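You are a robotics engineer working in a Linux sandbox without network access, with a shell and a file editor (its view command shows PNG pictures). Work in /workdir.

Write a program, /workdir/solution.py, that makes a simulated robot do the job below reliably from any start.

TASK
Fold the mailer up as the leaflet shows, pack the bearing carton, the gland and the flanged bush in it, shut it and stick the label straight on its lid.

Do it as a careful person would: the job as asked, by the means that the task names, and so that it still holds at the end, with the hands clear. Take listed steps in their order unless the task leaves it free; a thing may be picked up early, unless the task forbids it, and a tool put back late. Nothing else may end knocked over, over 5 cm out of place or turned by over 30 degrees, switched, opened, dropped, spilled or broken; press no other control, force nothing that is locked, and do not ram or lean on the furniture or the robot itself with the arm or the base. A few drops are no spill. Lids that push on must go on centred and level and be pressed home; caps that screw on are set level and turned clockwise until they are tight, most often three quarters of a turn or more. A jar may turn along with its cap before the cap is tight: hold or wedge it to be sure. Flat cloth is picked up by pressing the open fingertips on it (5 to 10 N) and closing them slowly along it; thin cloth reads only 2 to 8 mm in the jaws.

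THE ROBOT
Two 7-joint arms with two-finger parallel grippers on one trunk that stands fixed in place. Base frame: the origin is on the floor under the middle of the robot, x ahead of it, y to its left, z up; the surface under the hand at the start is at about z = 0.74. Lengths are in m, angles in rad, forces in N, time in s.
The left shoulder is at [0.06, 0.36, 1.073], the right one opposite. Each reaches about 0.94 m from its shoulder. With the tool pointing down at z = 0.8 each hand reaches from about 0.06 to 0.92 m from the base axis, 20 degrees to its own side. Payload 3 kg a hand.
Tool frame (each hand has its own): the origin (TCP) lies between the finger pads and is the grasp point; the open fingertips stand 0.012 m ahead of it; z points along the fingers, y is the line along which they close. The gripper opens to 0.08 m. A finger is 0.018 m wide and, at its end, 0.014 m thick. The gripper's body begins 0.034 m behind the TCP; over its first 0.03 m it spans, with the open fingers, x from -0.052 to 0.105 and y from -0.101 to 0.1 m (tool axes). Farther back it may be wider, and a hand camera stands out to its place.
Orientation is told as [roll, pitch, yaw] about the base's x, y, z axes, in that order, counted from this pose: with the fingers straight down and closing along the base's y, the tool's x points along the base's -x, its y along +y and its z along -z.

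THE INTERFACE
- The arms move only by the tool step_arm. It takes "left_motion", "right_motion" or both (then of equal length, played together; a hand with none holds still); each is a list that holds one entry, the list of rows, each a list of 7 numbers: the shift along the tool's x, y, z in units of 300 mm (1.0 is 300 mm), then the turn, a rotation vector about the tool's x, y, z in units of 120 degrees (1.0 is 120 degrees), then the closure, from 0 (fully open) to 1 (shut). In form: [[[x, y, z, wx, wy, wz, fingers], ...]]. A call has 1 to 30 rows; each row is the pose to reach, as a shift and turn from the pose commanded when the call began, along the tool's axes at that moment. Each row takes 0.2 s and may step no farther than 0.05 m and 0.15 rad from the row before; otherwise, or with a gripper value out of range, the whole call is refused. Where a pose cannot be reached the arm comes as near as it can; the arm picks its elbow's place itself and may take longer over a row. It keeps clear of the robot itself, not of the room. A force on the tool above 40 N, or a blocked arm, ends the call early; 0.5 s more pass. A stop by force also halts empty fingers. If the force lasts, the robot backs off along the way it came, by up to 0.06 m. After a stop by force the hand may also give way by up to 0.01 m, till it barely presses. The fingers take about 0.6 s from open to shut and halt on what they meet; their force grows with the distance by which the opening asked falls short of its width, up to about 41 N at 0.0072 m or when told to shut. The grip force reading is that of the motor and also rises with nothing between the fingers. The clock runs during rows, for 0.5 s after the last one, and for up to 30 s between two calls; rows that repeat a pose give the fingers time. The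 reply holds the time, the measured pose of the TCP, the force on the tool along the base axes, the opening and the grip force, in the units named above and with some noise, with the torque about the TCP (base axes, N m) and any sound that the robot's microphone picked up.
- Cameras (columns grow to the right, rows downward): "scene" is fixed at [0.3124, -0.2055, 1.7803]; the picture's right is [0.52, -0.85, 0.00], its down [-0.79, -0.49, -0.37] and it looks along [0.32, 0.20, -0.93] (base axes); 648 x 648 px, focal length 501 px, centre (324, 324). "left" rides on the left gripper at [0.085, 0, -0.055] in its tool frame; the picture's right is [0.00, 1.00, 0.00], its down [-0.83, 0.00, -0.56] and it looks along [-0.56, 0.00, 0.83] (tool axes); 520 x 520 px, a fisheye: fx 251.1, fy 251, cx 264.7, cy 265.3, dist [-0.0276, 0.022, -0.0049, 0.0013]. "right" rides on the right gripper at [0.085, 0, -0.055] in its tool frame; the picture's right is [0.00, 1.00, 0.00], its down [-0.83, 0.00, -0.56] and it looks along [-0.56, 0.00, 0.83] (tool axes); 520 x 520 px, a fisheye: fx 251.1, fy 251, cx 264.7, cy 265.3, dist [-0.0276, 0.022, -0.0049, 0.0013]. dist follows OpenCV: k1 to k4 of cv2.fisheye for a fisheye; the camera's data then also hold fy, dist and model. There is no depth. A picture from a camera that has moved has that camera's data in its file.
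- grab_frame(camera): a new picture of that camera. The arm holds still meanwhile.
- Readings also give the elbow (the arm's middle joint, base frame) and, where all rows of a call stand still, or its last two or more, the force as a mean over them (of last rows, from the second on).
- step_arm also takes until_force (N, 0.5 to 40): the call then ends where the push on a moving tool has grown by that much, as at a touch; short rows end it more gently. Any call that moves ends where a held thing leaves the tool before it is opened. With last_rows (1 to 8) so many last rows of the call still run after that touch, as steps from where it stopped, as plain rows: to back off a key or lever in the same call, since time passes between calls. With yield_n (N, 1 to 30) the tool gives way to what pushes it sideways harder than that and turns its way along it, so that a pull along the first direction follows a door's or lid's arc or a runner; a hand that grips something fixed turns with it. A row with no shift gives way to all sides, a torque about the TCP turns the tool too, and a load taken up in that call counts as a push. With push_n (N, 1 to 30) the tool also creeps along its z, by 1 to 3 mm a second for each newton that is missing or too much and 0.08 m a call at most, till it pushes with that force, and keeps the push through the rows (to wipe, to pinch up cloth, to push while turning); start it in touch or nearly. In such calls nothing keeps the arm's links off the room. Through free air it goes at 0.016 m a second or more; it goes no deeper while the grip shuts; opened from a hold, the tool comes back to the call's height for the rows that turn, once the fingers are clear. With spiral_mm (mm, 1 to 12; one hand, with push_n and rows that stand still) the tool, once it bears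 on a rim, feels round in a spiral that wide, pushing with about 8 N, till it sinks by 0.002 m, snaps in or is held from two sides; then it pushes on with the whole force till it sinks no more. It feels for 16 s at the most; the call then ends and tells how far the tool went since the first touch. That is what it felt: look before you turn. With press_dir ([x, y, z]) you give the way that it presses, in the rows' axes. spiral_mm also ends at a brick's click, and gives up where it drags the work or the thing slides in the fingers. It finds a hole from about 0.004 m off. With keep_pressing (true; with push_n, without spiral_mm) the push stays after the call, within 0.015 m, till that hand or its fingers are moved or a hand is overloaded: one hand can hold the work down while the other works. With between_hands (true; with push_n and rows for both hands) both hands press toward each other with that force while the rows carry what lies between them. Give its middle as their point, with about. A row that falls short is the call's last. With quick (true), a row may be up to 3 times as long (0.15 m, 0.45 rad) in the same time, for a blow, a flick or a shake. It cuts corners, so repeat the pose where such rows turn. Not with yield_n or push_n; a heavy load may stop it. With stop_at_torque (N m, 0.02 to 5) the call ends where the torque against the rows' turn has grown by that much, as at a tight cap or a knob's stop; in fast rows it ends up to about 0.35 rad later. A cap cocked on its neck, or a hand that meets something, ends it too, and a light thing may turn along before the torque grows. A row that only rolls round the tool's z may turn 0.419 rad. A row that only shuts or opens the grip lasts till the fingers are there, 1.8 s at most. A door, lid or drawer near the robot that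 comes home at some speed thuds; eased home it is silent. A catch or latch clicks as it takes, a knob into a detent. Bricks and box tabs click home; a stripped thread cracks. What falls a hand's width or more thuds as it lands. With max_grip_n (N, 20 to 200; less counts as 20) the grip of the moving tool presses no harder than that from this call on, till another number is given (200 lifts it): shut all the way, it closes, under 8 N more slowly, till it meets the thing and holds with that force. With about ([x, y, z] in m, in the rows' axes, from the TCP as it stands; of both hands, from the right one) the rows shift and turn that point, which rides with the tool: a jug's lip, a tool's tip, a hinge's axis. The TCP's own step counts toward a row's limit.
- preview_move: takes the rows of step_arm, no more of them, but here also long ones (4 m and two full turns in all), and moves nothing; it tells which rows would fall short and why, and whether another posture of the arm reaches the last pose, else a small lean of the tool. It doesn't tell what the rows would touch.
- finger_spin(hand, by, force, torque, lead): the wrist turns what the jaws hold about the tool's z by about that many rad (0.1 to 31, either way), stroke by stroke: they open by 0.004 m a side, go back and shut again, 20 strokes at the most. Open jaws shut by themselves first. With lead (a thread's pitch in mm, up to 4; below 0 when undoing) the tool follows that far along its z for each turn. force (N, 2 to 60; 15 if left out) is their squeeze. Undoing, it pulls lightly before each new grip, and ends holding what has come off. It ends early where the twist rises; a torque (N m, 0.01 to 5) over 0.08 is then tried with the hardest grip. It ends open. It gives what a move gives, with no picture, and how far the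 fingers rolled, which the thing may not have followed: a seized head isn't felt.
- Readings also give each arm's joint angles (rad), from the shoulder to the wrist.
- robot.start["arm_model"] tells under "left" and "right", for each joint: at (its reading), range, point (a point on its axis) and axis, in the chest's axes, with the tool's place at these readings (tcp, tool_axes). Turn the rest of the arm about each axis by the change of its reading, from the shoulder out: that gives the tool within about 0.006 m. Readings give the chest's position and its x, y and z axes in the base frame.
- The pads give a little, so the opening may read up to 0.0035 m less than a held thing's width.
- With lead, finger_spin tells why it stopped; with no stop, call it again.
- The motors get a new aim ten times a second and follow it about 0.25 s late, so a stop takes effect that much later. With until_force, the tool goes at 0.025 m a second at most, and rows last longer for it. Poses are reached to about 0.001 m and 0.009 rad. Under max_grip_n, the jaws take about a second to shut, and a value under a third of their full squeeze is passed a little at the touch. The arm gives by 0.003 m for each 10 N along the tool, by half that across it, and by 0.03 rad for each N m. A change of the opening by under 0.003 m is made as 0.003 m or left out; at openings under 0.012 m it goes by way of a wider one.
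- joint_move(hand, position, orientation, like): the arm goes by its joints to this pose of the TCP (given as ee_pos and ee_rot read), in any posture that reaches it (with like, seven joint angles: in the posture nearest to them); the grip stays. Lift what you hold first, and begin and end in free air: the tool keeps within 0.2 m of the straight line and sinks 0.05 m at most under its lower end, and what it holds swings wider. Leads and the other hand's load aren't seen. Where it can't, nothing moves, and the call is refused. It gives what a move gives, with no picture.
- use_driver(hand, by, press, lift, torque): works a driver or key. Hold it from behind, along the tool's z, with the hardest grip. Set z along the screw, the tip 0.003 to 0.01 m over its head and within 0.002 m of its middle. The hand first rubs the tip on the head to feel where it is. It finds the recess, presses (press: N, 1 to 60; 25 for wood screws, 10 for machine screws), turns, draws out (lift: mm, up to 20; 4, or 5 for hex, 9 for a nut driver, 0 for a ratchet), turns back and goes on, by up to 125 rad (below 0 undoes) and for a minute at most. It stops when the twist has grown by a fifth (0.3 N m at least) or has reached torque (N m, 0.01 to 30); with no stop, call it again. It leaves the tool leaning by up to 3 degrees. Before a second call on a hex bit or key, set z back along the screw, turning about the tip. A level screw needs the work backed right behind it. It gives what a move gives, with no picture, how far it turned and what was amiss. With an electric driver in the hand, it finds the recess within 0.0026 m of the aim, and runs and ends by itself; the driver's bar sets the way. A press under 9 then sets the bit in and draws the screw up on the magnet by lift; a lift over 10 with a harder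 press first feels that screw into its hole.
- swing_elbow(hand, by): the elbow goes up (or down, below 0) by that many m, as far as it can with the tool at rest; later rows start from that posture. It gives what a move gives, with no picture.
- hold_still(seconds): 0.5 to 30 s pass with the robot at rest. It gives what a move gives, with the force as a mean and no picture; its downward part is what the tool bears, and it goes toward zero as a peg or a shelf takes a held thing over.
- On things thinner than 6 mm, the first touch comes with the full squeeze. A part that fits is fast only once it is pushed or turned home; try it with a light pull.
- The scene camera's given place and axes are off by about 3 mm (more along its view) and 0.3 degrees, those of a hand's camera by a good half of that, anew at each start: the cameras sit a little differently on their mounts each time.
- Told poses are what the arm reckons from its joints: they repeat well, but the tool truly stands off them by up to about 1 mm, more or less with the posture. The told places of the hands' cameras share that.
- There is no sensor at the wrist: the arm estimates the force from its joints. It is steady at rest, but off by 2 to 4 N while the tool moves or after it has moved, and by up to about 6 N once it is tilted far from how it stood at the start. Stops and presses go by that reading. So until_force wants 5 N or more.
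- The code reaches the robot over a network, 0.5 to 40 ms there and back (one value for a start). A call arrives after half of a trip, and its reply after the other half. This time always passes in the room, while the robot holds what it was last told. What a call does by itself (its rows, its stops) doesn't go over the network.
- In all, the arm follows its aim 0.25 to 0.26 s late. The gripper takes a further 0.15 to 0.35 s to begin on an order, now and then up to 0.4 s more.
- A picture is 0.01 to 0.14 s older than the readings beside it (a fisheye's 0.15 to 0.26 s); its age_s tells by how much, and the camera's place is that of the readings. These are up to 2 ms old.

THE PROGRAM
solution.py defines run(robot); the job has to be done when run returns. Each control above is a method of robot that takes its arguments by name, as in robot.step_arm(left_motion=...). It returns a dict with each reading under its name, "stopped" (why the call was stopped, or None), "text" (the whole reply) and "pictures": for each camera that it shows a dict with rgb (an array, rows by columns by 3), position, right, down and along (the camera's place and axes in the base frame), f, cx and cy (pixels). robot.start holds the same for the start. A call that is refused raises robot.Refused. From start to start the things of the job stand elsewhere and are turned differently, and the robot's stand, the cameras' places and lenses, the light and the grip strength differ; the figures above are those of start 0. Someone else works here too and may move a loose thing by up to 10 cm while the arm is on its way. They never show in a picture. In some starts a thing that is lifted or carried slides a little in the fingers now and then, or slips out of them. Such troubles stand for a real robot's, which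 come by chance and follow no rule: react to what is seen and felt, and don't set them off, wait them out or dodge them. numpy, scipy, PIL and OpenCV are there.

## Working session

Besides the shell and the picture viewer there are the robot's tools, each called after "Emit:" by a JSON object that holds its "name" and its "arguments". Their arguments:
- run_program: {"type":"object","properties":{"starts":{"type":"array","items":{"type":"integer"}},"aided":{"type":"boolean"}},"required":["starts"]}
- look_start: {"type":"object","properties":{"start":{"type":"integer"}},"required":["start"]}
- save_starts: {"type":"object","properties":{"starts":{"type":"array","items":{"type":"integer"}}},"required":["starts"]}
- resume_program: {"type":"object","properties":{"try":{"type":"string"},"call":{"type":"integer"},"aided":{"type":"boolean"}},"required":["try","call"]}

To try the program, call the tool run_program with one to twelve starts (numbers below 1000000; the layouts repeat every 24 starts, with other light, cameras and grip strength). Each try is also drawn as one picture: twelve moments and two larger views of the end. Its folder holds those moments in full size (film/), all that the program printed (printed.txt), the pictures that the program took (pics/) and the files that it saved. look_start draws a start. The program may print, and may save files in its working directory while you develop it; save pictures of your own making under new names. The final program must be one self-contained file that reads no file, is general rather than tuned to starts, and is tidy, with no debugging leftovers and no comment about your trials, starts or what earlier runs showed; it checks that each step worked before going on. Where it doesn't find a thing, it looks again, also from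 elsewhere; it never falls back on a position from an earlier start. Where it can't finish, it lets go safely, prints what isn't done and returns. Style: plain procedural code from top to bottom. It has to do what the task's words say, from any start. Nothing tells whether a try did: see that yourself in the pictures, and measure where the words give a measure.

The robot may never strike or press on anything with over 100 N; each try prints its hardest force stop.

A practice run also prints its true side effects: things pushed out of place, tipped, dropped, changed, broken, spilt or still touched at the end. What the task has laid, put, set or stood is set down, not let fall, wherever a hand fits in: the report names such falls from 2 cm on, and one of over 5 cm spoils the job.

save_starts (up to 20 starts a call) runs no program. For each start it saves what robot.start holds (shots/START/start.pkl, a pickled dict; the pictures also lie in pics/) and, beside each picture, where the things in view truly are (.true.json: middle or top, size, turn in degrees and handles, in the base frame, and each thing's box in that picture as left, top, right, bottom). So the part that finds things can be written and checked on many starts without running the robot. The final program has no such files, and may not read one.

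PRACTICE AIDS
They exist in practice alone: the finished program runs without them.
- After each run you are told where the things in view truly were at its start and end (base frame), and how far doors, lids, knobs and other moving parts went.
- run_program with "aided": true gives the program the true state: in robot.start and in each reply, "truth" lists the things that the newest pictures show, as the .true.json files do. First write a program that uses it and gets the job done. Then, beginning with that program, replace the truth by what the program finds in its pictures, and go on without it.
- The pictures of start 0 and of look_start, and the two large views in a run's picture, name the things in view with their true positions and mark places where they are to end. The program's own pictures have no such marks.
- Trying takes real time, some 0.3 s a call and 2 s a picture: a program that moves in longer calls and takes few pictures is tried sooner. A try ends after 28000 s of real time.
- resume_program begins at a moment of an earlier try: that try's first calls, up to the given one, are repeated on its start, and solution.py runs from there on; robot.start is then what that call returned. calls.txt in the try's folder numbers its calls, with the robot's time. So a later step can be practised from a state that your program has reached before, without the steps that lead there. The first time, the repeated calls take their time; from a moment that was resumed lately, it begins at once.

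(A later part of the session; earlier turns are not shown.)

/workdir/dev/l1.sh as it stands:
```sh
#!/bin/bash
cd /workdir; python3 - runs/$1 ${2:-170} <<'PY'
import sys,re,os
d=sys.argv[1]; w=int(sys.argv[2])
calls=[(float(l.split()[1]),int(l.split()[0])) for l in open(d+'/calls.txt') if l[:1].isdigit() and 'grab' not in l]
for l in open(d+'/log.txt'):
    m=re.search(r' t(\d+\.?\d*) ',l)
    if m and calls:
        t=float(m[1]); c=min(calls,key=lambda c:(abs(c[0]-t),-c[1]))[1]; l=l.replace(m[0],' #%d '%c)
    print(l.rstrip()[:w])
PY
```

```bash
cd /workdir && cat src/c_fold.py
```

```text
# ---------------------------------------------------------------- folding

WALL_HINGE, WALL_HEIGHT = 59.0, 64.5
EAR_HINGE, EAR_LENGTH = 94.9, 55.0
SIDE_HINGE = 98.3
PINCH_X, PINCH_ROLL = 76.0, 10.0
PINCH_FORCE = 32
LIFT_DEPTH = 17.0
CLAMP_RADIUS = 34.0


def outward(hand):
    return 90 - 90 * SIDE[hand]


def front_pose(frame, hand, point, tilt, roll, gap, offset=(0, 0, 0), twist=0.0):
    """A hand whose fingers close across the front wall: tilted toward the robot, and rolled to its own side.

    The offset (mm: outward, toward the lid, along the fingers) names the place in the hand that lies at the point.
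    """
    lean = turn(UP, frame[2] + twist) @ turn((1, 0, 0), tilt) @ turn((0, 1, 0), roll * SIDE[hand])
    return place(frame, point) - lean @ (np.multiply(offset, (SIDE[hand], 1, -1))) / 1000, lean @ turn(UP, outward(hand) + 180) @ DOWN_POSE, gap


def front_point(hand, angle, radius, outside=0.0):
    return (SIDE[hand] * PINCH_X, -WALL_HINGE - radius * cos(angle) - outside * sin(angle), MID + radius * sin(angle) - outside * cos(angle))


def pinch_pose(frame, hand, angle=90, radius=52, gap=0, roll=PINCH_ROLL):
    return front_pose(frame, hand, front_point(hand, angle, radius), 90 - angle, roll, gap)


def tipped(frame, holder, angle, waypoint):
    """A waypoint that goes along when the mailer is tipped about the floor's edge on the holding hand's side."""
    pivot = place(frame, (SIDE[holder] * SIDE_HINGE, 0, 0))
    tip = turn(heading(frame[2] + 90), SIDE[holder] * angle)
    return pivot + tip @ (waypoint[0] - pivot), tip @ waypoint[1], waypoint[2]


def floor_pose(frame, z):
    return tip_pose(frame, (-50, 20, z), 180, 180, 18, -HALF_FINGER)


def raise_front_wall(frame, hand):
    """The other hand holds the floor down. A finger lifts the front wall where it overhangs the table, takes it and stands it upright."""
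    def pushing(angle, tilt, beyond=-0.5, gap=80, back=0):
        return front_pose(frame, hand, front_point(hand, angle, WALL_HEIGHT + beyond, MID), tilt, 0, gap, (0, -gap / 2, TIP - LIFT_DEPTH + back))

    def pinching(angle):
        return pinch_pose(frame, hand, angle, WALL_HEIGHT + TIP - LIFT_DEPTH, roll=0)
    holder = OTHER[hand]
    start = {holder: floor_pose(frame, 18), hand: pushing(0, 17, 5, back=38)}
    travel_both({key: raised(pose, 70) for key, pose in start.items()}, 120)
    check(not has_moved(*HANDS), 'the mailer has moved')
    move_both({key: [pose] for key, pose in start.items()})
    move_both({holder: [floor_pose(frame, 6)], hand: [pushing(0, 17, 4, back=22)]}, step=6)
    move_both({holder: [floor_pose(frame, -2.3)], hand: [pushing(0, 17, 3.5)]}, step=2.5); st('beside', frame)
    move(hand, pushing(0, 17, -1), step=2)
    move(hand, pushing(8, 24, -1), pushing(16, 32, -1), pushing(26, 40), step=4, swing=3)
    move(hand, *[pushing(angle, min(40, 90 - angle)) for angle in (34, 42, 50, 55)], step=6)
    move(hand, *[pushing(55, 35, gap=gap) for gap in range(74, 7, -6)], *[pinching(55)] * 3, max_grip_n=200); st('pinched', frame)
    check(holds_card(hand), 'the front wall was not caught')
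    travel(holder, look_pose(S['work'], holder), 130)
    move(hand, *[pinching(angle) for angle in (62, 70, 80, 90)], step=6); st('upright', frame)


def take_front_wall(hand, radius=52, angle=90):
    """Pinches the front wall, unless the hand has it already. A wall that has sprung back is stood up again."""
    for tries in range(3):
        if holds_card(hand):
            return
        if tries:
            back_off(hand)
            look(hand, {}, {'front wall': 55})
        frame, now = S['frame'], angle if angle_of('front wall') > 80 else angle_of('front wall')
        travel(hand, pinch_pose(frame, hand, now, 90, 30), 120)
        if not (play({hand: [pinch_pose(frame, hand, now, radius + 6, 30)]}, step=12) or play({hand: [pinch_pose(frame, hand, now, radius, 30)]}, step=2)):
            grip(hand, 0, 3, max_grip_n=PINCH_FORCE)
            move(hand, *[pinch_pose(frame, hand, between, radius) for between in np.linspace(now, angle, 3)[1:]], step=6); st('taken', frame)
            S['folds']['front wall'] = 90
    check(holds_card(hand), 'the front wall is not in the fingers')


def leave_front_wall(hand):
    let_go(hand, 30)
    above = pinch_pose(S['frame'], hand, 90, 92, 30)
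    move(hand, above, (above[0] + 0.05 * heading(S['frame'][2] + outward(hand)) + 0.03 * UP, None, None))


def bring_to_work():
    """Slides the blank to the table's edge, raises its front wall there, and draws it back by that wall to where it is folded."""
    S['work'] = work_frame()
    for _ in range(3):
        bring_to_edge()
        attempt(raise_front_wall, S['frame'], 'right')
        if holds_card('right'):
            break
        travel_both({hand: look_pose(S['frame'], hand) for hand in HANDS}, 200)
        see_mailer(HANDS, {}, {'front wall': 25})
    check(holds_card('right'), 'the front wall could not be raised')
    radius = WALL_HEIGHT + TIP - LIFT_DEPTH + 0.5
    for _ in range(3):
        take_front_wall('right', radius)
        move('right', *[pinch_pose(frame, 'right', radius=radius, roll=0) for frame in way_to_work(S['frame'])], step=20); st('drawn', S['work'])
        S['frame'] = S['work']
        look('left', {'front wall': 90}, {'front wall': 55})
        if holds_card('right') and apart(S['frame'], S['work']) < 25:
            return
    raise Trouble('the mailer could not be drawn back from the edge')


def crease_front_wall(frame, hand):
    """The other hand holds the blank down while the front finger sweeps the wall far over, so that it springs back less."""
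    def holding(z):
        return tip_pose(frame, (-45, 110, z), 180, 180, 22, -HALF_FINGER, 80)

    def sweep(angle, gap=40, roll=24):
        return front_pose(frame, hand, front_point(hand, angle, 50, MID), 0, roll, gap, (HALF_FINGER, -gap / 2, TIP))
    travel(OTHER[hand], holding(12), 120)
    move(OTHER[hand], holding(-3), step=3); st('held' + walls(frame), frame)
    move(hand, *[sweep(86, gap, 0) for gap in (12, 12, 12, 24, 40)], *[sweep(angle) for angle in (86, 100, 110, 120, 130, 140, 150, 150, 150)], step=8); st('over' + walls(frame), frame)
    move(hand, *[sweep(angle) for angle in (135, 120, 105, 86)], *[pinch_pose(frame, hand, gap=gap) for gap in (24, 12, 0, 0, 0)], step=12, max_grip_n=PINCH_FORCE); st('again' + walls(frame), frame)


def fold_front_ear(frame, hand):
    """The shut fingers sweep the upright front wall's ear round, nearly onto the wall; it springs back to square."""
    side = SIDE[hand]

    def sweep(angle, z=40):
        ahead = MID + 9.3 * abs(sin(angle)) + 17 * abs(cos(angle))
        point = (side * (EAR_HINGE + 38 * cos(angle) + ahead * sin(angle)), -WALL_HINGE + 38 * sin(angle) - ahead * cos(angle), z)
        return tip_pose(frame, point, outward(hand), outward(hand), 20)
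    travel(hand, sweep(-15, 75), 100)
    move(hand, sweep(-15), *[sweep(angle) for angle in range(0, 166, 15)], sweep(172), sweep(176), sweep(176), step=14); st('swept', frame)
    move(hand, *[sweep(angle) for angle in (160, 140, 120, 100, 80)], sweep(80, 90), step=20); st('rest', frame)


def back_ear_pose(frame, hand, angle, lean, under=0.0, radius=EAR_LENGTH):
    """The shut fingers' inner side touches the flat back wall's ear at a radius, with the tips `under` mm beyond that."""
    reach = radius * cos(angle) + MID * sin(angle) - under * sin(lean)
    z = MID + radius * sin(angle) - MID * cos(angle) - under * cos(lean)
    return tip_pose(frame, (SIDE[hand] * (EAR_HINGE + reach), 84, z), outward(hand), outward(hand), lean, HALF_FINGER)


def fold_back_ear(frame, hand):
    """The other hand tips the blank so that the fingers get under the back ear, and they fold it right over."""
    holder = OTHER[hand]
    hold = S['aim'][holder]

    def ear(tip, *pose):
        return tipped(frame, holder, tip, back_ear_pose(frame, hand, *pose))

    def holding(tip):
        return raised(tipped(frame, holder, tip, hold), 0 if angle_of(holder + ' front ear') else EAR_LENGTH * sin(tip))
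    travel(hand, ear(8, 0, 33, 0, EAR_LENGTH + 30), 100)
    move(holder, holding(8), swing=3); st('tipped', frame)
    move(hand, ear(8, 0, 33, 17, EAR_LENGTH + 12), ear(8, 0, 33, 17, EAR_LENGTH + 1), step=8)
    steps = [(8, 8, 33, 16), (8, 18, 33, 14), (8, 28, 33, 12), (6, 38, 31, 11), (3, 50, 28, 11), (0, 62, 20, 11)]
    move_both({hand: [ear(*step) for step in steps], holder: [holding(step[0]) for step in steps]}, step=8); st('ear up', frame)
    over = [ear(0, angle, 0, 0, EAR_LENGTH - 11) for angle in (90, 105, 120, 135, 150, 161, 167, 170, 172, 173, 174, 174)]
    move(hand, ear(0, 76, 10, 11), *over, step=12); st('over', frame)
    move(hand, *over[4::-1], ear(0, 80, 0, -30), step=20); st('rest', frame)


def raise_back_wall(frame, hand):
    """The hand swings the back wall up by its standing ear, and the blank gives a little under the pull.

    The other hand then leans the front wall in, so that its body presses the other back ear down and keeps the back wall up.
    """
    holder, start = OTHER[hand], angle_of('back wall')

    def holding(angle, gap=0):
        hinge = WALL_HINGE - np.interp(angle, (start, start + (68 - start) * 0.3, 68, 96), (0, 11, 13, 2))
        point = (SIDE[hand] * EAR_HINGE, hinge + 41 * cos(angle) - 47 * sin(angle), MID + 41 * sin(angle) + 47 * cos(angle))
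        return tip_pose(frame, point, -90, -90, np.interp(angle, (68, 96), (-12, 15)), gap=gap, depth=TIP)
    move(holder, pinch_pose(frame, holder, 78, CLAMP_RADIUS), swing=4)
    travel(hand, raised(holding(start, 44), 35), 110)
    move(hand, holding(start, 44), step=12)
    grip(hand, 0, 3, max_grip_n=20); st('ear held', frame)
    check(holds_card(hand), 'the back ear is not in the fingers')
    move(hand, *[holding(angle) for angle in (*np.arange(start + 4, 96, 4), 96, 96, 94)], step=6); st('back up' + walls(frame), frame)
    clamp = [pinch_pose(frame, holder, angle, CLAMP_RADIUS) for angle in (88, 94.5)]
    move(holder, *clamp, raised(clamp[-1], -5), step=2, swing=1.5); st('clamped' + walls(frame), frame)
    let_go(hand, 30)
    move(hand, raised(S['aim'][hand], 70)); st('off' + walls(frame), frame)


def side_point(outer, top, inner, radius):
    """A point (outward, up) on the underside of a side's inner wall, for the angles of the side's three creases."""
    angle = outer + top + inner
    return (SIDE_HINGE + 65 * cos(outer) + 6.7 * cos(outer + top) + radius * cos(angle) + MID * sin(angle),
            MID + 65 * sin(outer) + 6.7 * sin(outer + top) + radius * sin(angle) - MID * cos(angle))


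def side_pose(frame, hand, point, lean, gap, back, depth=0.0):
    return tip_pose(frame, (SIDE[hand] * point[0], -5, point[1]), -90, outward(hand), lean, back, gap, depth)


def raise_side(frame, hand):
    """The other hand tips the mailer so that a finger gets under the side, and it creases the outer wall upright."""
    holder = OTHER[hand]
    hold = S['aim'][holder]

    def pushing(tip, outer, flex, radius=61):
        lean = np.clip(72 - outer, -8, 38) + tip * 0.5
        return tipped(frame, holder, tip, side_pose(frame, hand, side_point(outer, flex, flex, radius), lean, 80, -40, 19))
    travel(hand, pushing(7, 0, 0, 85), 130)
    move(holder, tipped(frame, holder, 7, hold), swing=3); st('tipped', frame)
    move(hand, pushing(7, 0, 0, 63), step=8); st('under', frame)
    steps = [(7, 2, 2), (4, 6, 6), (0, 14, 8)]
    move_both({hand: [pushing(*step) for step in steps], holder: [tipped(frame, holder, step[0], hold) for step in steps]}, step=7); st('level', frame)
    move(hand, *[pushing(0, outer, 8) for outer in (22, 30, 40, 50, 60, 70, 77, 84)], step=11); st('raised', frame)
    move(hand, *[pushing(0, outer, 2) for outer in (70, 55, 40)], side_pose(frame, hand, (235, 160), 20, 80, -40), step=18); st('rest', frame)


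def loosen_clamp(hand):
    """The clamping fingers open a little, so that the front wall leans out of the way of the side's top."""
    move(hand, *[(*raised(S['aim'][hand], -2)[:2], 8)] * 4, step=2); st('loose' + walls(S['frame']), S['frame'])
    grip(hand, 8, 3, push_n=14, keep_pressing=True); st('kept' + walls(S['frame']), S['frame'])
    adopt(hand)


def rolling_pose(frame, hand, angle):
    """The inner finger's back, and then its pad, on the inner wall that has been rolled over by this angle in all."""
    top = min(angle - 98, 98)
    lean = np.interp(angle, (185, 245), (15, -4))
    point = side_point(90, top, angle - 90 - top, np.interp(angle, (110, 140, 205, 240), (40, 18, 18, 46)))
    gap = 40 if angle < 175 else (SIDE_HINGE + 2 - point[0] + max(0, (point[1] - 66) * sin(lean))) / cos(lean)
    return side_pose(frame, hand, point, lean, gap, gap / 2 + (THICK_FINGER if angle < 180 - lean else 0))


def squeezing_pose(frame, hand, inner, z, gap=None):
    """The inner fingertip low on the inner wall, the outer finger's root on the outer wall's top."""
    width = max(11, (SIDE_HINGE + MID - inner) * cos(7) + (67 - z) * sin(7))
    return side_pose(frame, hand, (inner, z), -7, width if gap is None else gap, width / 2)


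def roll_side(frame, hand):
    """The fingers roll the inner wall over the ears, draw its tabs to their slots, and the palm presses them in till they click."""
    def upright(outer):
        return raised(side_pose(frame, hand, side_point(outer, 4, 4, 61), 15, 40, 20 + THICK_FINGER), -20)

    def palm(z):
        return side_pose(frame, hand, (95.5, z - TIP), 0, 24, 0)
    move(hand, *[side_pose(frame, hand, (218, z), 20, 40, 20 + THICK_FINGER) for z in (140, 140, 140, 140, 140, 80)], step=30)
    move(hand, *[upright(outer) for outer in (45, 55, 65, 75, 85, 90)], step=12); st('up', frame)
    move(hand, *[rolling_pose(frame, hand, angle) for angle in (110, 125, 140, 160, 170)], step=8); st('a170' + tab(hand) + walls(frame), frame)
    way = [rolling_pose(frame, hand, angle) for angle in (180, 190, 200, 215, 230, 240, 247)]
    for _ in range(4):
        drawing = [(79, 22), (82, 22), (85, 22.5), (88, 23), (91, 23), (92, 23, 8), (92, 23, 5), (92, 23, 0), (92, 23, 0)]
        move(hand, *way, *[squeezing_pose(frame, hand, *at) for at in drawing], step=7, max_grip_n=40); st('closed' + tab(hand) + walls(frame), frame)
        move(hand, *[squeezing_pose(frame, hand, 92, z, 0) for z in (23, 23, 15, 15, 15, 22.5)], step=2, max_grip_n=20); st('pushed' + tab(hand) + walls(frame), frame)
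        move(hand, *[palm(z) for z in (35, 35, 35, 35, 26, 26, 26, 38)], step=2); st('palm' + tab(hand) + walls(frame), frame)
        if clicks():
            move(hand, raised(S['aim'][hand], 80)); st('off', frame)
            return
        way = []
    raise Trouble('the tabs of the %s side did not click' % hand)


def fold_ears(hand, radius):
    front, back = {hand + ' front ear': 88}, {hand + ' back ear': 88}
    for _ in range(3):
        take_front_wall(OTHER[hand], radius)
        for ear, step in ((' front ear', fold_front_ear), (' back ear', fold_back_ear)):
            if not angle_of(hand + ear):
                attempt(step, S['frame'], hand)
        look(hand, {**front, **back}, front, back, {}, shift=(0, 110, 0))
        if angle_of(hand + ' front ear') and angle_of(hand + ' back ear'):
            return
    raise Trouble('the %s ears did not fold' % hand)


def fold_back_wall():
    reset_posture('left')
    for _ in range(3):
        take_front_wall('right', CLAMP_RADIUS)
        attempt(raise_back_wall, S['frame'], 'left')
        look('left', *[{'back wall': angle} for angle in (88, 65, 45, 25, 0)])
        if angle_of('back wall') > 78:
            return
        check(angle_of('back wall') < 60, 'the back wall stuck halfway')
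    raise Trouble('the back wall did not stay up')


def side_angles(hand, *angles):
    return dict(zip((hand + ' outer wall', hand + ' wall top', hand + ' inner wall'), angles))


def fold_side(hand):
    for _ in range(3):
        attempt(raise_side, S['frame'], hand)
        look(hand, side_angles(hand, 42, 2, 2), side_angles(hand, 20, 2, 2), {})
        if angle_of(hand + ' outer wall') > 25:
            break
    else:
        raise Trouble('the %s side did not rise' % hand)
    if hand == 'left':
        loosen_clamp('right')
    roll_side(S['frame'], hand)
    look(hand, side_angles(hand, 90, 90, 90))


def change_hands(hand, radius, angle=90):
    """One hand takes the front wall over from the other."""
    reset_posture(hand)
    take_front_wall(hand, radius, angle)
    leave_front_wall(OTHER[hand])
    reset_posture(OTHER[hand])
    see_mailer([OTHER[hand]])


def erect():
    """Folds the blank up to an open box. One hand holds the front wall all the time."""
    attempt(crease_front_wall, S['frame'], 'right')
    change_hands('left', 52)
    fold_ears('right', 52)
    change_hands('right', CLAMP_RADIUS)
    fold_ears('left', CLAMP_RADIUS)
    fold_back_wall()
    fold_side('left')
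    change_hands('left', 45, 87.5)
    fold_side('right')
    leave_front_wall('left')
```

```bash
cd /workdir && sed -n 295,420p src/a_see.py; cat dev/vp.py; cat dev/kin.py | head -80
```

```text
    def votes(picture, candidates):
        return sum(weight * sample(picture[colour] * 1.0 - picture['wood'], pixels).sum(axis=1)
                   for colour, weight, pixels in zip(('white', 'dark'), (1, feeder), np.split(candidates, [len(label)], axis=1)))
    frame = best_frame(pictures, np.vstack([label, beside]), votes, around, reach, 60, 0.009)
    score, frame = fit_label(pictures, frame, FEEDER_TOP, (5, 4, 3, 2, 2))
    return min(score, share_of(pictures, 'dark', frame, beside)) if feeder else score, frame


# ---------------------------------------------------------------- looking

BASE = (0.0, 0.0, 0.0)
GOOD_FIT = 0.02


def look_pose(frame, hand, shift=(0, 0, 0)):
    """The hand high beside the mailer, with its camera over the front wall."""
    return tip_pose(frame, np.add((SIDE[hand] * 180, -25, 220), shift), -90, gap=80)


def rest_pose(hand):
    return tip_pose(BASE, (480, -SIDE[hand] * 430, 230), 180, gap=80)


def reset_posture(hand):
    """The arm's posture drifts as it works. This sets it anew, far to the side, and brings the hand back beside the mailer."""
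    aside = tip_pose(BASE, (630, -SIDE[hand] * 500, 280), 180, gap=80)
    travel(hand, aside, 280)
    go_by_joints(hand, aside)
    travel(hand, look_pose(S['frame'], hand), 230)


def attempt(step, frame, hand):
    """Does a step with one hand. If that is stopped, the hand backs off and the other one takes its place again."""
    hold = S['aim'][OTHER[hand]]
    try:
        step(frame, hand)
    except Trouble as trouble:
        print('Backing off, as %s.' % trouble); log('ATTEMPT', step.__name__, trouble)
        back_off(hand)
        play({OTHER[hand]: [hold]}, 12, 3)
        if 'out of reach' in str(trouble):
            reset_posture(hand)


def square_to_robot(frame):
    return max(0.44, frame[0]), frame[1], -90.0


def apart(a, b):
    """By how many mm two frames differ, at 150 mm from their middle."""
    return 1000 * np.hypot(a[0] - b[0], a[1] - b[1]) + 150 * abs(np.radians(wrap(a[2] - b[2])))


def see_mailer(hands, *folds):
    """Finds the mailer, from where the hands are or else from elsewhere, and notes which of these sets of new folds it shows."""
    options = [{**S['folds'], **fold} for fold in folds or [{}]]
    for shift in (None, (0, 0, 40), (0, 30, 80)):
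        if shift:
            travel_both({hand: (*look_pose(square_to_robot(S['frame']), hand, shift)[:2], None) for hand in hands}, 260)
        pictures = take_pictures(*hands)
        for moved in (False, True):
            fits = [fit_mailer(pictures, search_mailer(pictures, angles, S['frame'], 0.14, 40) if moved else S['frame'], angles) for angles in options]
            misfits = [misfit(pictures, *fit) + 0.001 * rank for rank, fit in enumerate(fits)]
            best = np.argmin(misfits); vet(pictures, *fits[best], options, misfits)
            if misfits[best] < GOOD_FIT:
                S.update(frame=fits[best][0], angles=fits[best][1], folds=options[best])
                return S['frame']
    raise Trouble('the mailer does not look as it should')


def has_moved(*hands):
    return apart(S['frame'], see_mailer(hands)) > 7


def look(hand, *folds, shift=(0, 0, 0)):
    travel(hand, look_pose(S['frame'], hand, shift), 200)
    return see_mailer([hand], *folds)


def angle_of(crease):
    return S['angles'].get(crease, 0)


def see_part(name, pictures=()):
    """Finds a part in the pictures at hand, or else looks for it from high over the table. Returns its frame."""
    for spot in (None, (470, 330, 280), (600, 330, 280), (470, 160, 300)):
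        if spot:
            travel('left', tip_pose(BASE, spot, 180, gap=80), 290)
            pictures = take_pictures('left')
        score, frame = max([find_part(picture, name) for picture in pictures] + [(0, BASE)]); vet_part(pictures, name, score, frame)
        if score > 0.6:
            S['parts'][name] = frame
            return frame
    raise Trouble('the %s was not found' % name)


def see_label(pictures, around, reach):
    for spot in (None, (520, -400, 290), (680, -400, 290)):
        if spot:
            travel('right', tip_pose(BASE, spot, 180, gap=80), 290)
            pictures, around, reach = take_pictures('right'), FEEDER_SIDE, 0.24
        score, frame = find_label(pictures, around, reach); vet_label(pictures, score, frame)
        if score > 0.8:
            S['label'] = frame
            return frame
    raise Trouble('the label was not found')


def survey():
    """Looks the table over from both sides and from above the blank."""
    for _ in range(3):
        S.update(mount={hand: np.zeros(6) for hand in HANDS}, folds={}, angles={}, parts={})
        travel_both({hand: tip_pose(BASE, (490, -SIDE[hand] * 380, 320), -90 * SIDE[hand], 90 * SIDE[hand], 12, gap=80) for hand in HANDS}, 330)
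        pictures = take_pictures(*HANDS)
        frame = search_mailer(pictures, {}, (0.5, -0.05, 0), 0.24, 180)
        travel_both({hand: look_pose(square_to_robot(frame), hand) for hand in HANDS}, 230)
        pictures += take_pictures(*HANDS)
        S['frame'] = fit_cameras(pictures, search_mailer(pictures, {}, frame, 0.05, 180)); vet(pictures, S['frame'], {}, [{}], [0])
        if max(misfit(pictures[:2], S['frame'], {}), misfit(pictures[2:], S['frame'], {})) < GOOD_FIT:
            break
    else:
        raise Trouble('the flat mailer was not found')
    S['edge'], S['room'] = map_table(pictures, S['frame'], see_label(pictures[1::2], FEEDER_SIDE, 0.24))
    for name in PART_HEIGHT:
        see_part(name, pictures[::2])
import sys,pickle,glob,os
import numpy as np
for d in sys.argv[1:]:
    print(d)
    prev=None
    for f in sorted(glob.glob(d+'/v*_mailer.pkl')):
        raw,last,k,_=pickle.load(open(f,'rb'))
        if prev is not None and last['time']-prev<25: continue
        prev=last['time']
        print(' t%3d'%last['time'],k.get('todo'),*[' '.join('%5.2f'%a for a in last[h+'_joint angles'])+' e(%.2f %.2f %.2f) |'%tuple(last[h+'_elbow']) for h in ('left','right')])
import numpy as np, pickle
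from scipy.spatial.transform import Rotation as Rot
ST=pickle.load(open('/workdir/shots/4/start.pkl','rb'))
CH=np.array([0,0,1.073])
def rodr(a,t):
    K=np.array([[0,-a[2],a[1]],[a[2],0,-a[0]],[-a[1],a[0],0]]); return np.eye(3)+np.sin(t)*K+(1-np.cos(t))*K@K
class Arm:
    def __init__(s,h):
        m=ST['arm_model'][h]; s.h=h; s.q0=np.array(m['at']); s.lim=np.array(m['range']); s.P=np.array(m['point'])+CH; s.A=np.array(m['axis']); s.A/=np.linalg.norm(s.A,axis=1)[:,None]
        s.t=np.array(m['tcp'])+CH; s.R=Rot.from_matrix(np.array(m['tool_axes']).T).as_matrix()
        s.home=np.array([0,0,0,2.1,0,1.0,0])
    def fk(s,q):
        R=np.eye(3); t=np.zeros(3); P=[];A=[];F=[]
        for i in range(7):
            P.append(R@s.P[i]+t); A.append(R@s.A[i]); Q=rodr(s.A[i],q[i]-s.q0[i]); t=t+R@(s.P[i]-Q@s.P[i]); R=R@Q
        return R@s.t+t,R@s.R,np.array(P),np.array(A)
    def ik(s,p,R,q,n=40,null=0.0):
        q=np.array(q,float)
        for it in range(n):
            t,Rt,P,A=s.fk(q); e=np.r_[p-t,0.3*Rot.from_matrix(R@Rt.T).as_rotvec()]
            if np.linalg.norm(e)<2e-4 and (it>8 or not null): break
            J=np.vstack([np.cross(A,t-P).T,0.3*A.T])
            u=(q-s.lim.mean(1))/(np.ptp(s.lim,axis=1)/2); w=1/(1+20*np.clip(np.abs(u)-0.85,0,1)**2/0.0225)
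            Jp=(J*w).T@np.linalg.inv((J*w)@J.T+1e-5*np.eye(6)); dq=Jp@e
            if null: dq+=(np.eye(7)-Jp@J)@(-null*u**3*w)
            m=np.abs(dq).max(); q=np.clip(q+dq*min(1,0.3/max(m,1e-9)),s.lim[:,0],s.lim[:,1])
        t,Rt,P,A=s.fk(q)
        return q,np.linalg.norm(p-t)+0.3*Rot.from_matrix(R@Rt.T).magnitude()
    def margin(s,q): return np.minimum(q-s.lim[:,0],s.lim[:,1]-q)
    def balls(s,q,gap=0.08):
        t,R,P,A=s.fk(q); B=[]
        def seg(a,b,r,n): B.extend([(*(a+(b-a)*k/(n-1)),r) for k in range(n)])
        seg(P[0]-[0,0,0.3],P[0],0.075,4); seg(P[0],P[2],0.065,5); seg(P[3]-A[3]*0.05,P[3]+A[3]*0.05,0.06,2)
        w=P[4]; f=A[4]*np.sign(A[4]@(P[4]-P[3])); e=w-f*0.384
        seg(e,w-f*0.2,0.062,4); sgn=1
        seg(w-f*0.2+A[5]*0.04*sgn,w+A[5]*0.08*sgn,0.05,4); seg(w-A[5]*0.02,w,0.055,2)
        z=R[:,2]; seg(t-z*0.245,t-z*0.13,0.048,3)
        return np.array(B)
ARM={h:Arm(h) for h in ('left','right')}
def look_R(z,xh):
    z=np.array(z,float); z/=np.linalg.norm(z); x=np.array(xh,float); x-=z*(x@z); x/=np.linalg.norm(x); return np.column_stack([x,np.cross(z,x),z])
def best(h,p,R):
    a=ARM[h]; out=(-9,None)
    for q7 in (-2.5,-0.8,1.0):
        q,e=a.ik(np.array(p),R,[0.3,0.3,0,2.1,0,0.8,q7],60,0.3)
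        if e<2e-3 and a.margin(q).min()>out[0]: out=(a.margin(q).min(),q)
    return out
```

```bash
cd /workdir && ls runs | tail -20; cat src/dbg.py
```

```text
127_start91
127_start93
127_start95
128_start91
129_start91
130_start91
131_start95
132_start95
133_start95
134_start95
135_start95
136_start95
137_start95
138_start95
139_start105
139_start73
139_start74
139_start75
139_start77
139_start78
import pickle
SHOW=('none',)
from PIL import Image
def log(*a):
    with open('log.txt', 'a') as f: f.write(' '.join(str(x) for x in a) + '\n')
def report(stop, reply, options):
    if 'until_force' not in options or 'limit' in stop or 'reach' in stop:
        log('STOP', stop[:90], [l[40:200] for l in reply['text'].split('\n') if 'out of reach' in l], [reply[h+'_joint angles'] for h in HANDS])
def snap(cam, name=None):
    if cam != 'scene': note(S['robot'].hold_still(seconds=0.5))
    pic = note(S['robot'].grab_frame(camera=cam))['pictures'][cam]
    if name:
        pickle.dump((pic, S['last']), open(name + '.pkl', 'wb')); Image.fromarray(pic['rgb']).save(name + '.png')
    return pic
def truth(): return {t['name']: t for t in S['last'].get('truth', [])}
def tangles(): return {n[7:]: t['now'] for n, t in truth().items() if 'now' in t}
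PAN = {'front wall': (None, (0, -59), (-1, 0), (0, -91.3)), 'back wall': (None, (0, 59), (1, 0), (0, 91.6)),
       'lid': ('back wall', (0, 124.1), (1, 0), (0, 181.4)), 'tuck flap': ('lid', (0, 238.7), (1, 0), (0, 267.7))}
for s_, n_ in ((1, 'right'), (-1, 'left')):
    PAN[n_ + ' outer wall'] = (None, (s_ * 98.3, 0), (0, -s_), (s_ * 131, 0))
    PAN[n_ + ' wall top'] = (n_ + ' outer wall', (s_ * 163.3, 0), (0, -s_), (s_ * 166.8, 0))
    PAN[n_ + ' inner wall'] = (n_ + ' wall top', (s_ * 170, 0), (0, -s_), (s_ * 202.2, 0))
    PAN[n_ + ' front ear'] = ('front wall', (s_ * 94.9, -92.2), (0, -s_), (s_ * 121.3, -90.1))
    PAN[n_ + ' back ear'] = ('back wall', (s_ * 94.9, 92.3), (0, -s_), (s_ * 121.3, 90.2))
    PAN[n_ + ' lid wing'] = ('lid', (s_ * 86.9, 179.9), (0, -s_), (s_ * 111, 182.1))
def fkp(name, A, pt):
    pt = np.array(pt, float)
    while name:
        par, pv, ax, _ = PAN[name]; pv = np.array([*pv, 1.5])
        pt = pv + turn([*ax, 0.0], A[name]) @ (pt - pv); name = par
    return pt
def true_frame():
    Tt = truth(); A = tangles(); a = []; b = []
    if 'mailer' in Tt: a.append([0, 0, 1.5]); b.append(Tt['mailer']['centre'])
    for n in A:
        for key, pt, nm in (('pivot', PAN[n][1], PAN[n][0]), ('centre', PAN[n][3], n)):
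            try: a.append(fkp(nm, A, [*pt, 1.5])); b.append(Tt['mailer ' + n][key])
            except KeyError: pass
    if not a: return None
    a = np.array(a)[:, :2] / 1000; b = np.array(b)[:, :2]; am = a.mean(0); bm = b.mean(0); a -= am; b = b - bm
    y = np.degrees(np.arctan2((a[:, 0] * b[:, 1] - a[:, 1] * b[:, 0]).sum(), (a * b).sum())) if np.abs(a).max() > 0.04 else Tt['mailer']['yaw']
    return (*(bm - turn(UP, y)[:2, :2] @ am), y)
def short(n): return {'lid': 'lid', 'tuck flap': 'tuck'}.get(n) or ''.join(w[0] for w in n.split())
def st(tag, F, hands=HANDS):
    out = [tag, 't%.1f' % S['last']['time']]
    for h in hands:
        out.append('%s(%.1f %.1f %.1f) F(%.0f %.0f %.0f) g%.1f' % (h[0].upper(), *local(F, measured(h)[0]), *(force(h) @ turn(UP, F[2])), opening(h)))
    G = true_frame()
    if G: out.append('M(%.1f %.1f %.1f)' % (*local(F, [*G[:2], 0])[:2], wrap(G[2] - F[2])))
    m = truth().get('mailer')
    if m and m['tilt']: out.append('tilt%d' % m['tilt'])
    out.append(' '.join('%s=%.0f' % (short(n), a) for n, a in sorted(tangles().items()) if abs(a) >= 1.5 and (short(n) in SHOW or not SHOW)))
    out += [l[:50] for l in S['last']['text'].split('\n') if 'click' in l or 'thud' in l or 'crack' in l]
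    log(*out); remember()
KEEP=('aim','mount','angles','folds','parts','frame','edge','label','work','todo')
def remember():
    with open('aims.pkl', 'ab') as f: pickle.dump((S['last']['time'], np.r_[measured('left')[0], measured('right')[0]], {k:S[k] for k in KEEP if k in S}), f)
def recall(slack=0.35):
    import glob,os
    now = np.r_[measured('left')[0], measured('right')[0]]
    for path in sorted(glob.glob('/workdir/runs/*/aims.pkl'))[::-1]:
        f = open(path, 'rb'); best=None
        while True:
            try: t, p, aim = pickle.load(f)
            except EOFError: break
            if abs(t - S['last']['time']) < 0.35 and np.abs(p - now).max() < 0.001: best=aim
        if best:
            S.update(best); S.setdefault("folds",dict(S["angles"])); S['room']=np.load(os.path.dirname(path)+'/room.npy').astype(np.float32); np.save('room.npy',S['room'].astype(np.float16)); return
    log('NO AIM FOUND')
def stage(steps):
    S['todo']=len(steps); np.save('room.npy',S['room'].astype(np.float16)); st('== STAGE done, %d left'%len(steps),S['frame'],[])
    if len(steps)<=STOP_AT: del steps[:]
STOP_AT=0; FIRST=None
def resumed(steps):
    if S['last']['time'] < 1: return steps
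    recall(); steps=steps[len(steps)-S['todo']:]
    if FIRST: steps[0]=('first',FIRST)
    return steps
def failed(e):
    log('TROUBLE', e); st('trouble',S.get('frame',BASE)); snap('scene', 'trouble')
COUNT=[0]
def keep(pictures,tag,extra=None):
    remember(); COUNT[0]+=1; raw=[{k:v for k,v in p.items() if k in ('rgb','position','right','down','along','f','fy','cx','cy','dist','hand','age_s')} for p in pictures]
    pickle.dump((raw,S['last'],{k:S[k] for k in KEEP if k in S},extra),open('v%02d_%s.pkl'%(COUNT[0],tag),'wb')); return 'v%02d'%COUNT[0]
def mine(n): return n.replace(' flap','').replace('lid wing','wing')
def true_angles():
    A={mine(n):a for n,a in tangles().items()}; return A
def vet(pictures,frame,fitted,options,misfits):
    guess=options[int(np.argmin(misfits))]; n=keep(pictures,'mailer',options); G=true_frame(); m='fit '+'/'.join('%.0f'%(1000*v) for v in misfits)
    if not G: log(n,'t%.1f'%S['last']['time'],m,np.round(frame,4),' '.join('%s=%.0f'%(short(k),a) for k,a in fitted.items() if abs(a-guess[k])>3)); return
    A=true_angles(); e=[*local(G,[*frame[:2],0])[:2],wrap(frame[2]-G[2])]
    log(n,''.join(p['hand'][0] for p in pictures),'t%.1f'%S['last']['time'],m,'err(%.1f %.1f %.1f)'%tuple(e),'moved %.1f'%apart(G,S.get('frame',G)),' '.join('%s=%.0f/%s'%(short(k),a,'%.0f'%A[k] if k in A else '?') for k,a in fitted.items() if (k in A and abs(A[k]-a)>4) or abs(a-guess[k])>4), 'VISION OFF' if max(abs(e[0]),abs(e[1]),3*abs(e[2]))>3 else '')
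def vet_part(pictures,name,score,frame):
    n=keep(pictures,'part',name); t=truth().get(name); k=PART_CORNERS[name]
    log(n,name,'%.2f'%score,np.round(frame,3),t and 'err(%.1f %.1f %.0f) tilt %d'%(*(np.array(frame[:2])-t['centre'][:2])*1000,wrap(frame[2]-t['yaw']-90,360/k) if k else 0,t['tilt']))
def vet_label(pictures,score,frame):
    n=keep(pictures,'label'); t=truth().get('label')
    log(n,'label %.2f'%score,np.round(frame,3),t and 'err(%.1f %.1f %.1f)'%(*local((*t['centre'][:2],t['yaw']),[*frame[:2],0])[:2],wrap(frame[2]-t['yaw'])))
def where():
    T=truth(); F=true_frame() or S['frame']; log('parts',[(n[0],*np.round(local(F,T[n]['centre'])).astype(int).tolist(),T[n].get('tilt')) for n in PART_WIDTH if n in T])
def lab(tag,F):
    snap('right','label_'+tag); t=truth().get('label'); G=true_frame() or F
    log('label',tag,'t%.1f'%S['last']['time'],'g%.1f'%opening('right'),t and (np.round(local(G,t['centre']),1).tolist(),round(float(wrap(t['yaw']-G[2])),1),t['tilt'],t['foot_top_z']),tangles().get('lid')); remember()
def hz():
    t=truth().get('mailer front wall')
    return t and round((t['handles'][0][2] if 'handles' in t else t['centre'][2])*1000-741.5,1)
def see():
    snap('scene'); snap('left'); snap('right'); return true_frame()
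def tab(n='left'):
    A=tangles(); 
    try:
        b,t,i=A[n+' outer wall'],A[n+' wall top'],A[n+' inner wall']; a=b+t+i
        return ' [%.1f %.1f %.1f tabX %.1f z %.1f]'%(b,t,i,98.3+65*cos(b)+6.7*cos(b+t)+66*cos(a),1.5+65*sin(b)+6.7*sin(b+t)+66*sin(a))
    except KeyError: return ''
def tilt_of(F,h):
    R=turn(UP,F[2]).T@measured(h)[1]
    return -np.degrees(np.arctan2(R[1,2],-R[2,2]))
def walls(F):
    A=tangles(); T=truth(); bw=A.get('back wall')
    if bw is None:
        for n in ('left','right'):
            e=T.get('mailer %s back ear'%n)
            if e: a=np.array(e['axis'])*np.sign(e['axis'][2])@turn(UP,F[2]); bw=np.degrees(np.arctan2(a[2],a[1]))
    return ' fw %.1f bw %.1f'%(A.get('front wall',0),bw or 0)
def lb(tag,F=None): pass
def force(hand): return np.array(S['last'][hand + '_wrist_force'])
```

```bash
cd /workdir && for r in 127_start93 127_start82 127_start72 127_start81 139_start73 139_start77; do python3 dev/vp.py runs/$r | cut -c1-80 | awk 'NR==1 || ($2==6 || $2==5 || $2==4)' | head -14; done; dev/l1.sh 139_start73 170 | tail -22
```

```text
runs/127_start93
 t101 5  0.21  0.18  0.37  2.50 -0.15  0.47 -0.07 e(0.18 0.30 1.37) |  0.11  0.2
 t128 5  0.23  0.20  0.24  2.09 -0.07  0.86  0.51 e(0.19 0.31 1.37) |  0.04  0.0
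 t171 5  0.63 -0.38 -0.41  2.72 -0.22  0.79  0.41 e(0.04 0.41 1.39) | -0.10 -0.1
 t199 5  0.71 -0.32 -0.50  2.65 -0.21  0.78  0.39 e(0.06 0.41 1.40) | -0.05  0.6
 t252 4 -0.63  0.50  0.86  2.63 -0.93  0.24 -0.51 e(0.26 0.43 1.32) |  0.19 -0.0
 t280 4 -0.63  0.49  0.85  2.63 -0.92  0.24 -0.52 e(0.26 0.42 1.33) |  0.85  0.2
 t313 4 -1.96  0.45  2.17  2.62 -0.49  0.85  0.59 e(0.09 0.47 1.38) |  0.39  0.5
 t340 4 -0.95  0.13  1.14  2.28 -0.15  0.82  0.28 e(0.16 0.38 1.38) |  0.38  0.5
 t380 4 -0.39 -0.30  0.63  2.62  0.25  0.79  0.03 e(0.05 0.30 1.40) |  0.30  0.5
 t406 4  0.26 -0.25 -0.04  2.62 -0.01  0.76  0.22 e(0.06 0.36 1.40) |  0.31  0.5
 t440 4 -0.53  0.49  0.74  2.61 -1.02  0.18 -0.44 e(0.26 0.41 1.32) |  0.18 -0.0
 t484 4 -0.52  0.49  0.73  2.61 -1.02  0.17 -0.44 e(0.26 0.41 1.32) |  0.73 -0.0
runs/127_start82
 t109 5 -0.17  0.33  0.37  2.27 -0.21  0.57 -1.12 e(0.24 0.36 1.35) |  0.35  0.5
 t153 5  0.68 -0.23 -0.47  2.57 -0.15  0.78  0.32 e(0.08 0.39 1.40) | -0.06 -0.0
 t182 5  0.65 -0.23 -0.61  2.56 -0.19  0.78  0.19 e(0.08 0.40 1.40) |  0.17  0.7
 t234 4 -0.94  0.62  0.97  2.57 -1.04  0.37 -0.64 e(0.25 0.50 1.30) |  0.26  0.1
 t261 4 -0.93  0.61  0.96  2.57 -1.02  0.38 -0.65 e(0.25 0.50 1.30) |  0.44  0.3
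 t294 4 -1.95  0.41  2.00  2.53 -0.48  0.85  0.41 e(0.10 0.47 1.38) |  0.33  0.6
 t321 4 -1.06  0.30  1.14  2.17 -0.34  0.87  0.28 e(0.19 0.43 1.36) |  0.33  0.6
 t362 4 -0.81 -0.24  0.86  2.53  0.26  0.79 -0.16 e(0.09 0.30 1.39) |  0.28  0.7
 t387 4 -0.18 -0.17  0.24  2.54  0.06  0.76 -0.02 e(0.09 0.35 1.40) |  0.29  0.7
 t421 4 -0.90  0.63  0.91  2.55 -1.13  0.33 -0.59 e(0.25 0.50 1.30) |  0.28  0.1
 t459 4 -0.89  0.62  0.90  2.55 -1.12  0.33 -0.59 e(0.25 0.50 1.30) |  0.70  0.1
runs/127_start72
 t105 5 -0.06 -0.29  0.29  2.66  0.12  0.77  0.14 e(0.05 0.34 1.40) |  0.23  0.4
 t155 4 -0.60  0.49  0.83  2.62 -0.93  0.23 -0.50 e(0.26 0.42 1.33) |  0.18 -0.0
 t183 4 -0.60  0.48  0.83  2.63 -0.92  0.23 -0.51 e(0.26 0.42 1.33) |  0.85  0.2
 t218 4 -1.95  0.44  2.16  2.62 -0.49  0.85  0.59 e(0.09 0.47 1.38) |  0.37  0.5
 t245 4 -0.95  0.13  1.15  2.28 -0.16  0.82  0.29 e(0.17 0.38 1.38) |  0.37  0.5
 t285 4 -0.41 -0.31  0.65  2.62  0.26  0.79  0.03 e(0.05 0.30 1.39) |  0.30  0.5
 t316 4  0.26 -0.24 -0.03  2.62 -0.02  0.77  0.23 e(0.07 0.36 1.40) |  0.31  0.5
 t351 4 -0.52  0.50  0.73  2.60 -1.04  0.18 -0.43 e(0.26 0.41 1.32) |  0.16 -0.0
 t391 4 -0.51  0.49  0.72  2.60 -1.04  0.17 -0.42 e(0.26 0.41 1.32) |  0.73 -0.0
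runs/127_start81
 t101 5  0.31  0.11  0.23  2.59 -0.06  0.45  0.84 e(0.16 0.31 1.38) |  0.29  0.2
 t145 5 -0.21 -0.37  0.11  2.74  0.06  0.78 -0.15 e(0.02 0.34 1.40) |  0.53  0.6
 t196 4 -1.29  0.58  1.07  2.76 -1.21  0.36 -0.66 e(0.19 0.54 1.31) |  0.29  0.1
 t223 4 -1.28  0.57  1.06  2.76 -1.20  0.35 -0.67 e(0.19 0.53 1.32) |  0.45  0.3
 t258 4 -2.31  0.60  2.17  2.70 -0.63  0.92  0.37 e(0.01 0.51 1.36) |  0.45  0.7
 t286 4 -1.51 -0.24  1.42  2.38  0.34  0.82 -0.33 e(0.14 0.29 1.38) |  0.42  0.7
 t331 4 -1.18 -0.75  1.11  2.68  0.79  1.02 -0.69 e(0.06 0.16 1.33) |  0.43  0.7
 t356 4 -1.12 -0.67  1.06  2.68  0.71  0.97 -0.64 e(0.05 0.18 1.35) |  0.44  0.7
runs/139_start73
 t103 5  0.44  0.54  0.51  1.98 -0.39  0.72  1.05 e(0.24 0.23 1.31) | -0.04  0.6
 t136 5 -0.72 -0.71  1.02  2.73  0.73  0.98 -0.30 e(-0.02 0.19 1.34) |  1.16 -0.
 t165 5 -0.92 -0.64  1.16  2.61  0.73  0.97 -0.32 e(0.02 0.19 1.35) |  0.68  0.4
 t215 4 -0.59  0.48  0.83  2.64 -0.92  0.22 -0.49 e(0.26 0.42 1.33) |  0.27 -0.0
 t242 4 -0.59  0.47  0.82  2.64 -0.91  0.22 -0.51 e(0.26 0.42 1.33) |  0.87  0.1
 t276 4 -1.98  0.45  2.20  2.63 -0.48  0.85  0.60 e(0.08 0.47 1.38) |  0.38  0.5
 t303 4 -0.97  0.10  1.17  2.30 -0.12  0.81  0.27 e(0.16 0.37 1.38) |  0.39  0.5
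 t343 4 -1.96  0.45  2.18  2.62 -0.49  0.86  0.60 e(0.09 0.47 1.38) |  0.38  0.5
 t373 4 -1.96  0.45  2.18  2.62 -0.49  0.85  0.61 e(0.09 0.47 1.38) |  0.34  0.5
 t403 4 -1.97  0.45  2.19  2.63 -0.49  0.85  0.60 e(0.09 0.47 1.38) |  0.32  0.5
runs/139_start77
 t126 5 -0.20  0.12  0.38  2.20 -0.06  0.83  0.22 e(0.18 0.35 1.38) |  0.78  0.2
 t174 5 -0.53 -0.28  0.75  2.58  0.27  0.79  0.01 e(0.06 0.30 1.39) |  1.35 -0.0
 t203 5 -0.56 -0.23  0.74  2.54  0.21  0.78  0.02 e(0.08 0.31 1.39) |  0.89  0.4
 t253 4 -0.69  0.59  0.89  2.52 -0.95  0.34 -0.55 e(0.27 0.45 1.31) |  0.20  0.0
 t281 4 -0.69  0.58  0.89  2.52 -0.94  0.34 -0.56 e(0.27 0.45 1.31) |  0.58  0.3
 t313 4 -1.83  0.34  2.02  2.51 -0.42  0.83  0.50 e(0.11 0.45 1.38) |  0.29  0.5
 t340 4 -0.82  0.27  1.01  2.15 -0.30  0.86  0.36 e(0.20 0.40 1.37) |  0.30  0.5
 t373 4 -0.89 -0.32  1.09  2.51  0.39  0.82 -0.10 e(0.08 0.27 1.39) |  0.24  0.6
 t414 4 -0.10 -0.14  0.30  2.51  0.05  0.78  0.14 e(0.10 0.34 1.40) |  0.26  0.6
 t448 4 -0.64  0.60  0.82  2.50 -1.06  0.29 -0.47 e(0.28 0.45 1.30) |  0.21  0.0
 t486 4 -0.64  0.60  0.82  2.50 -1.05  0.28 -0.48 e(0.28 0.44 1.30) |  0.66  0.0
v20 l #161 fit 1 err(0.2 1.4 -0.1) moved 1.9
swept #164 L(-62.0 -36.4 51.7) F(1 0 2) g0.0 R(76.3 -61.2 35.3) F(1 -2 0) g2.9 M(-0.5 -1.9 0.2)
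rest #165 L(-118.7 -23.9 101.6) F(1 -1 0) g0.0 R(76.5 -60.9 35.4) F(1 -1 0) g2.9 M(0.2 -1.3 -0.1)
tipped #167 L(-189.9 84.7 46.1) F(1 -0 1) g0.0 R(81.6 -60.3 38.1) F(-1 -2 0) g2.9 M(2.6 -0.6 0.0) tilt7
ear up #169 L(-130.7 84.9 47.2) F(-0 -1 -0) g0.0 R(75.7 -60.8 35.6) F(1 -2 -0) g2.9 M(-0.4 -1.0 -0.1)
over #170 L(-60.1 85.0 21.6) F(1 -1 3) g0.0 R(76.2 -60.8 35.5) F(-0 -1 -1) g2.9 M(0.2 -0.6 -0.2)
rest #171 L(-114.9 84.8 97.7) F(2 -1 -0) g0.0 R(76.2 -60.9 35.3) F(0 -1 -1) g2.9 M(-0.0 -1.2 -0.0)
v21 l #173 fit 1/38/9/46 err(0.2 1.0 -0.2) moved 1.3
ear held #183 L(-94.1 100.0 49.3) F(-1 -0 0) g2.9 R(75.9 -65.4 34.7) F(0 -3 0) g2.9 M(-0.3 1.4 -0.3)
STOP out of reach ['r as the arm can: row 29 (row 29: the arm would meet the other arm; short by 0.004 m and 0.07 rad)'] [[-1.932, -0.522, 2.552, 2.468, 1.119, 0.183, -0.
ATTEMPT raise_back_wall a move was stopped: out of reach
v22 l #195 fit 103/41/3/4/15 err(-0.4 0.9 0.0) moved 2.0 bw=32/30
ear held #200 L(-94.8 67.5 63.3) F(1 -0 -1) g2.9 R(75.8 -65.4 34.6) F(-1 -2 -0) g2.9 M(-0.4 1.2 -0.1)
STOP out of reach ['r as the arm can: row 19 (row 19: the arm would meet the other arm; short by 0.004 m and 0.087 rad)'] [[-1.927, -0.52, 2.543, 2.471, 1.086, 0.195, -0.
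ATTEMPT raise_back_wall a move was stopped: out of reach
v23 l #212 fit 113/33/3/4/21 err(-0.5 0.9 0.1) moved 1.0 bw=36/33
ear held #217 L(-95.0 65.2 63.6) F(-0 -1 -1) g2.9 R(75.5 -65.6 34.9) F(-1 -1 -2) g2.9 M(-0.3 1.1 -0.1)
STOP out of reach ['r as the arm can: row 18 (row 18: the arm would meet the other arm; short by 0.004 m and 0.07 rad)'] [[-1.939, -0.518, 2.56, 2.47, 1.126, 0.176, -0.40
ATTEMPT raise_back_wall a move was stopped: out of reach
v24 l #229 fit 109/30/3/4/24 err(-0.5 1.2 0.1) moved 2.3 bw=38/35
TROUBLE the back wall did not stay up
trouble #229 L(-179.9 -26.8 231.9) F(1 -0 1) g80.0 R(76.4 -61.0 35.5) F(-1 -1 2) g2.9 M(0.5 -1.2 -0.1)
```

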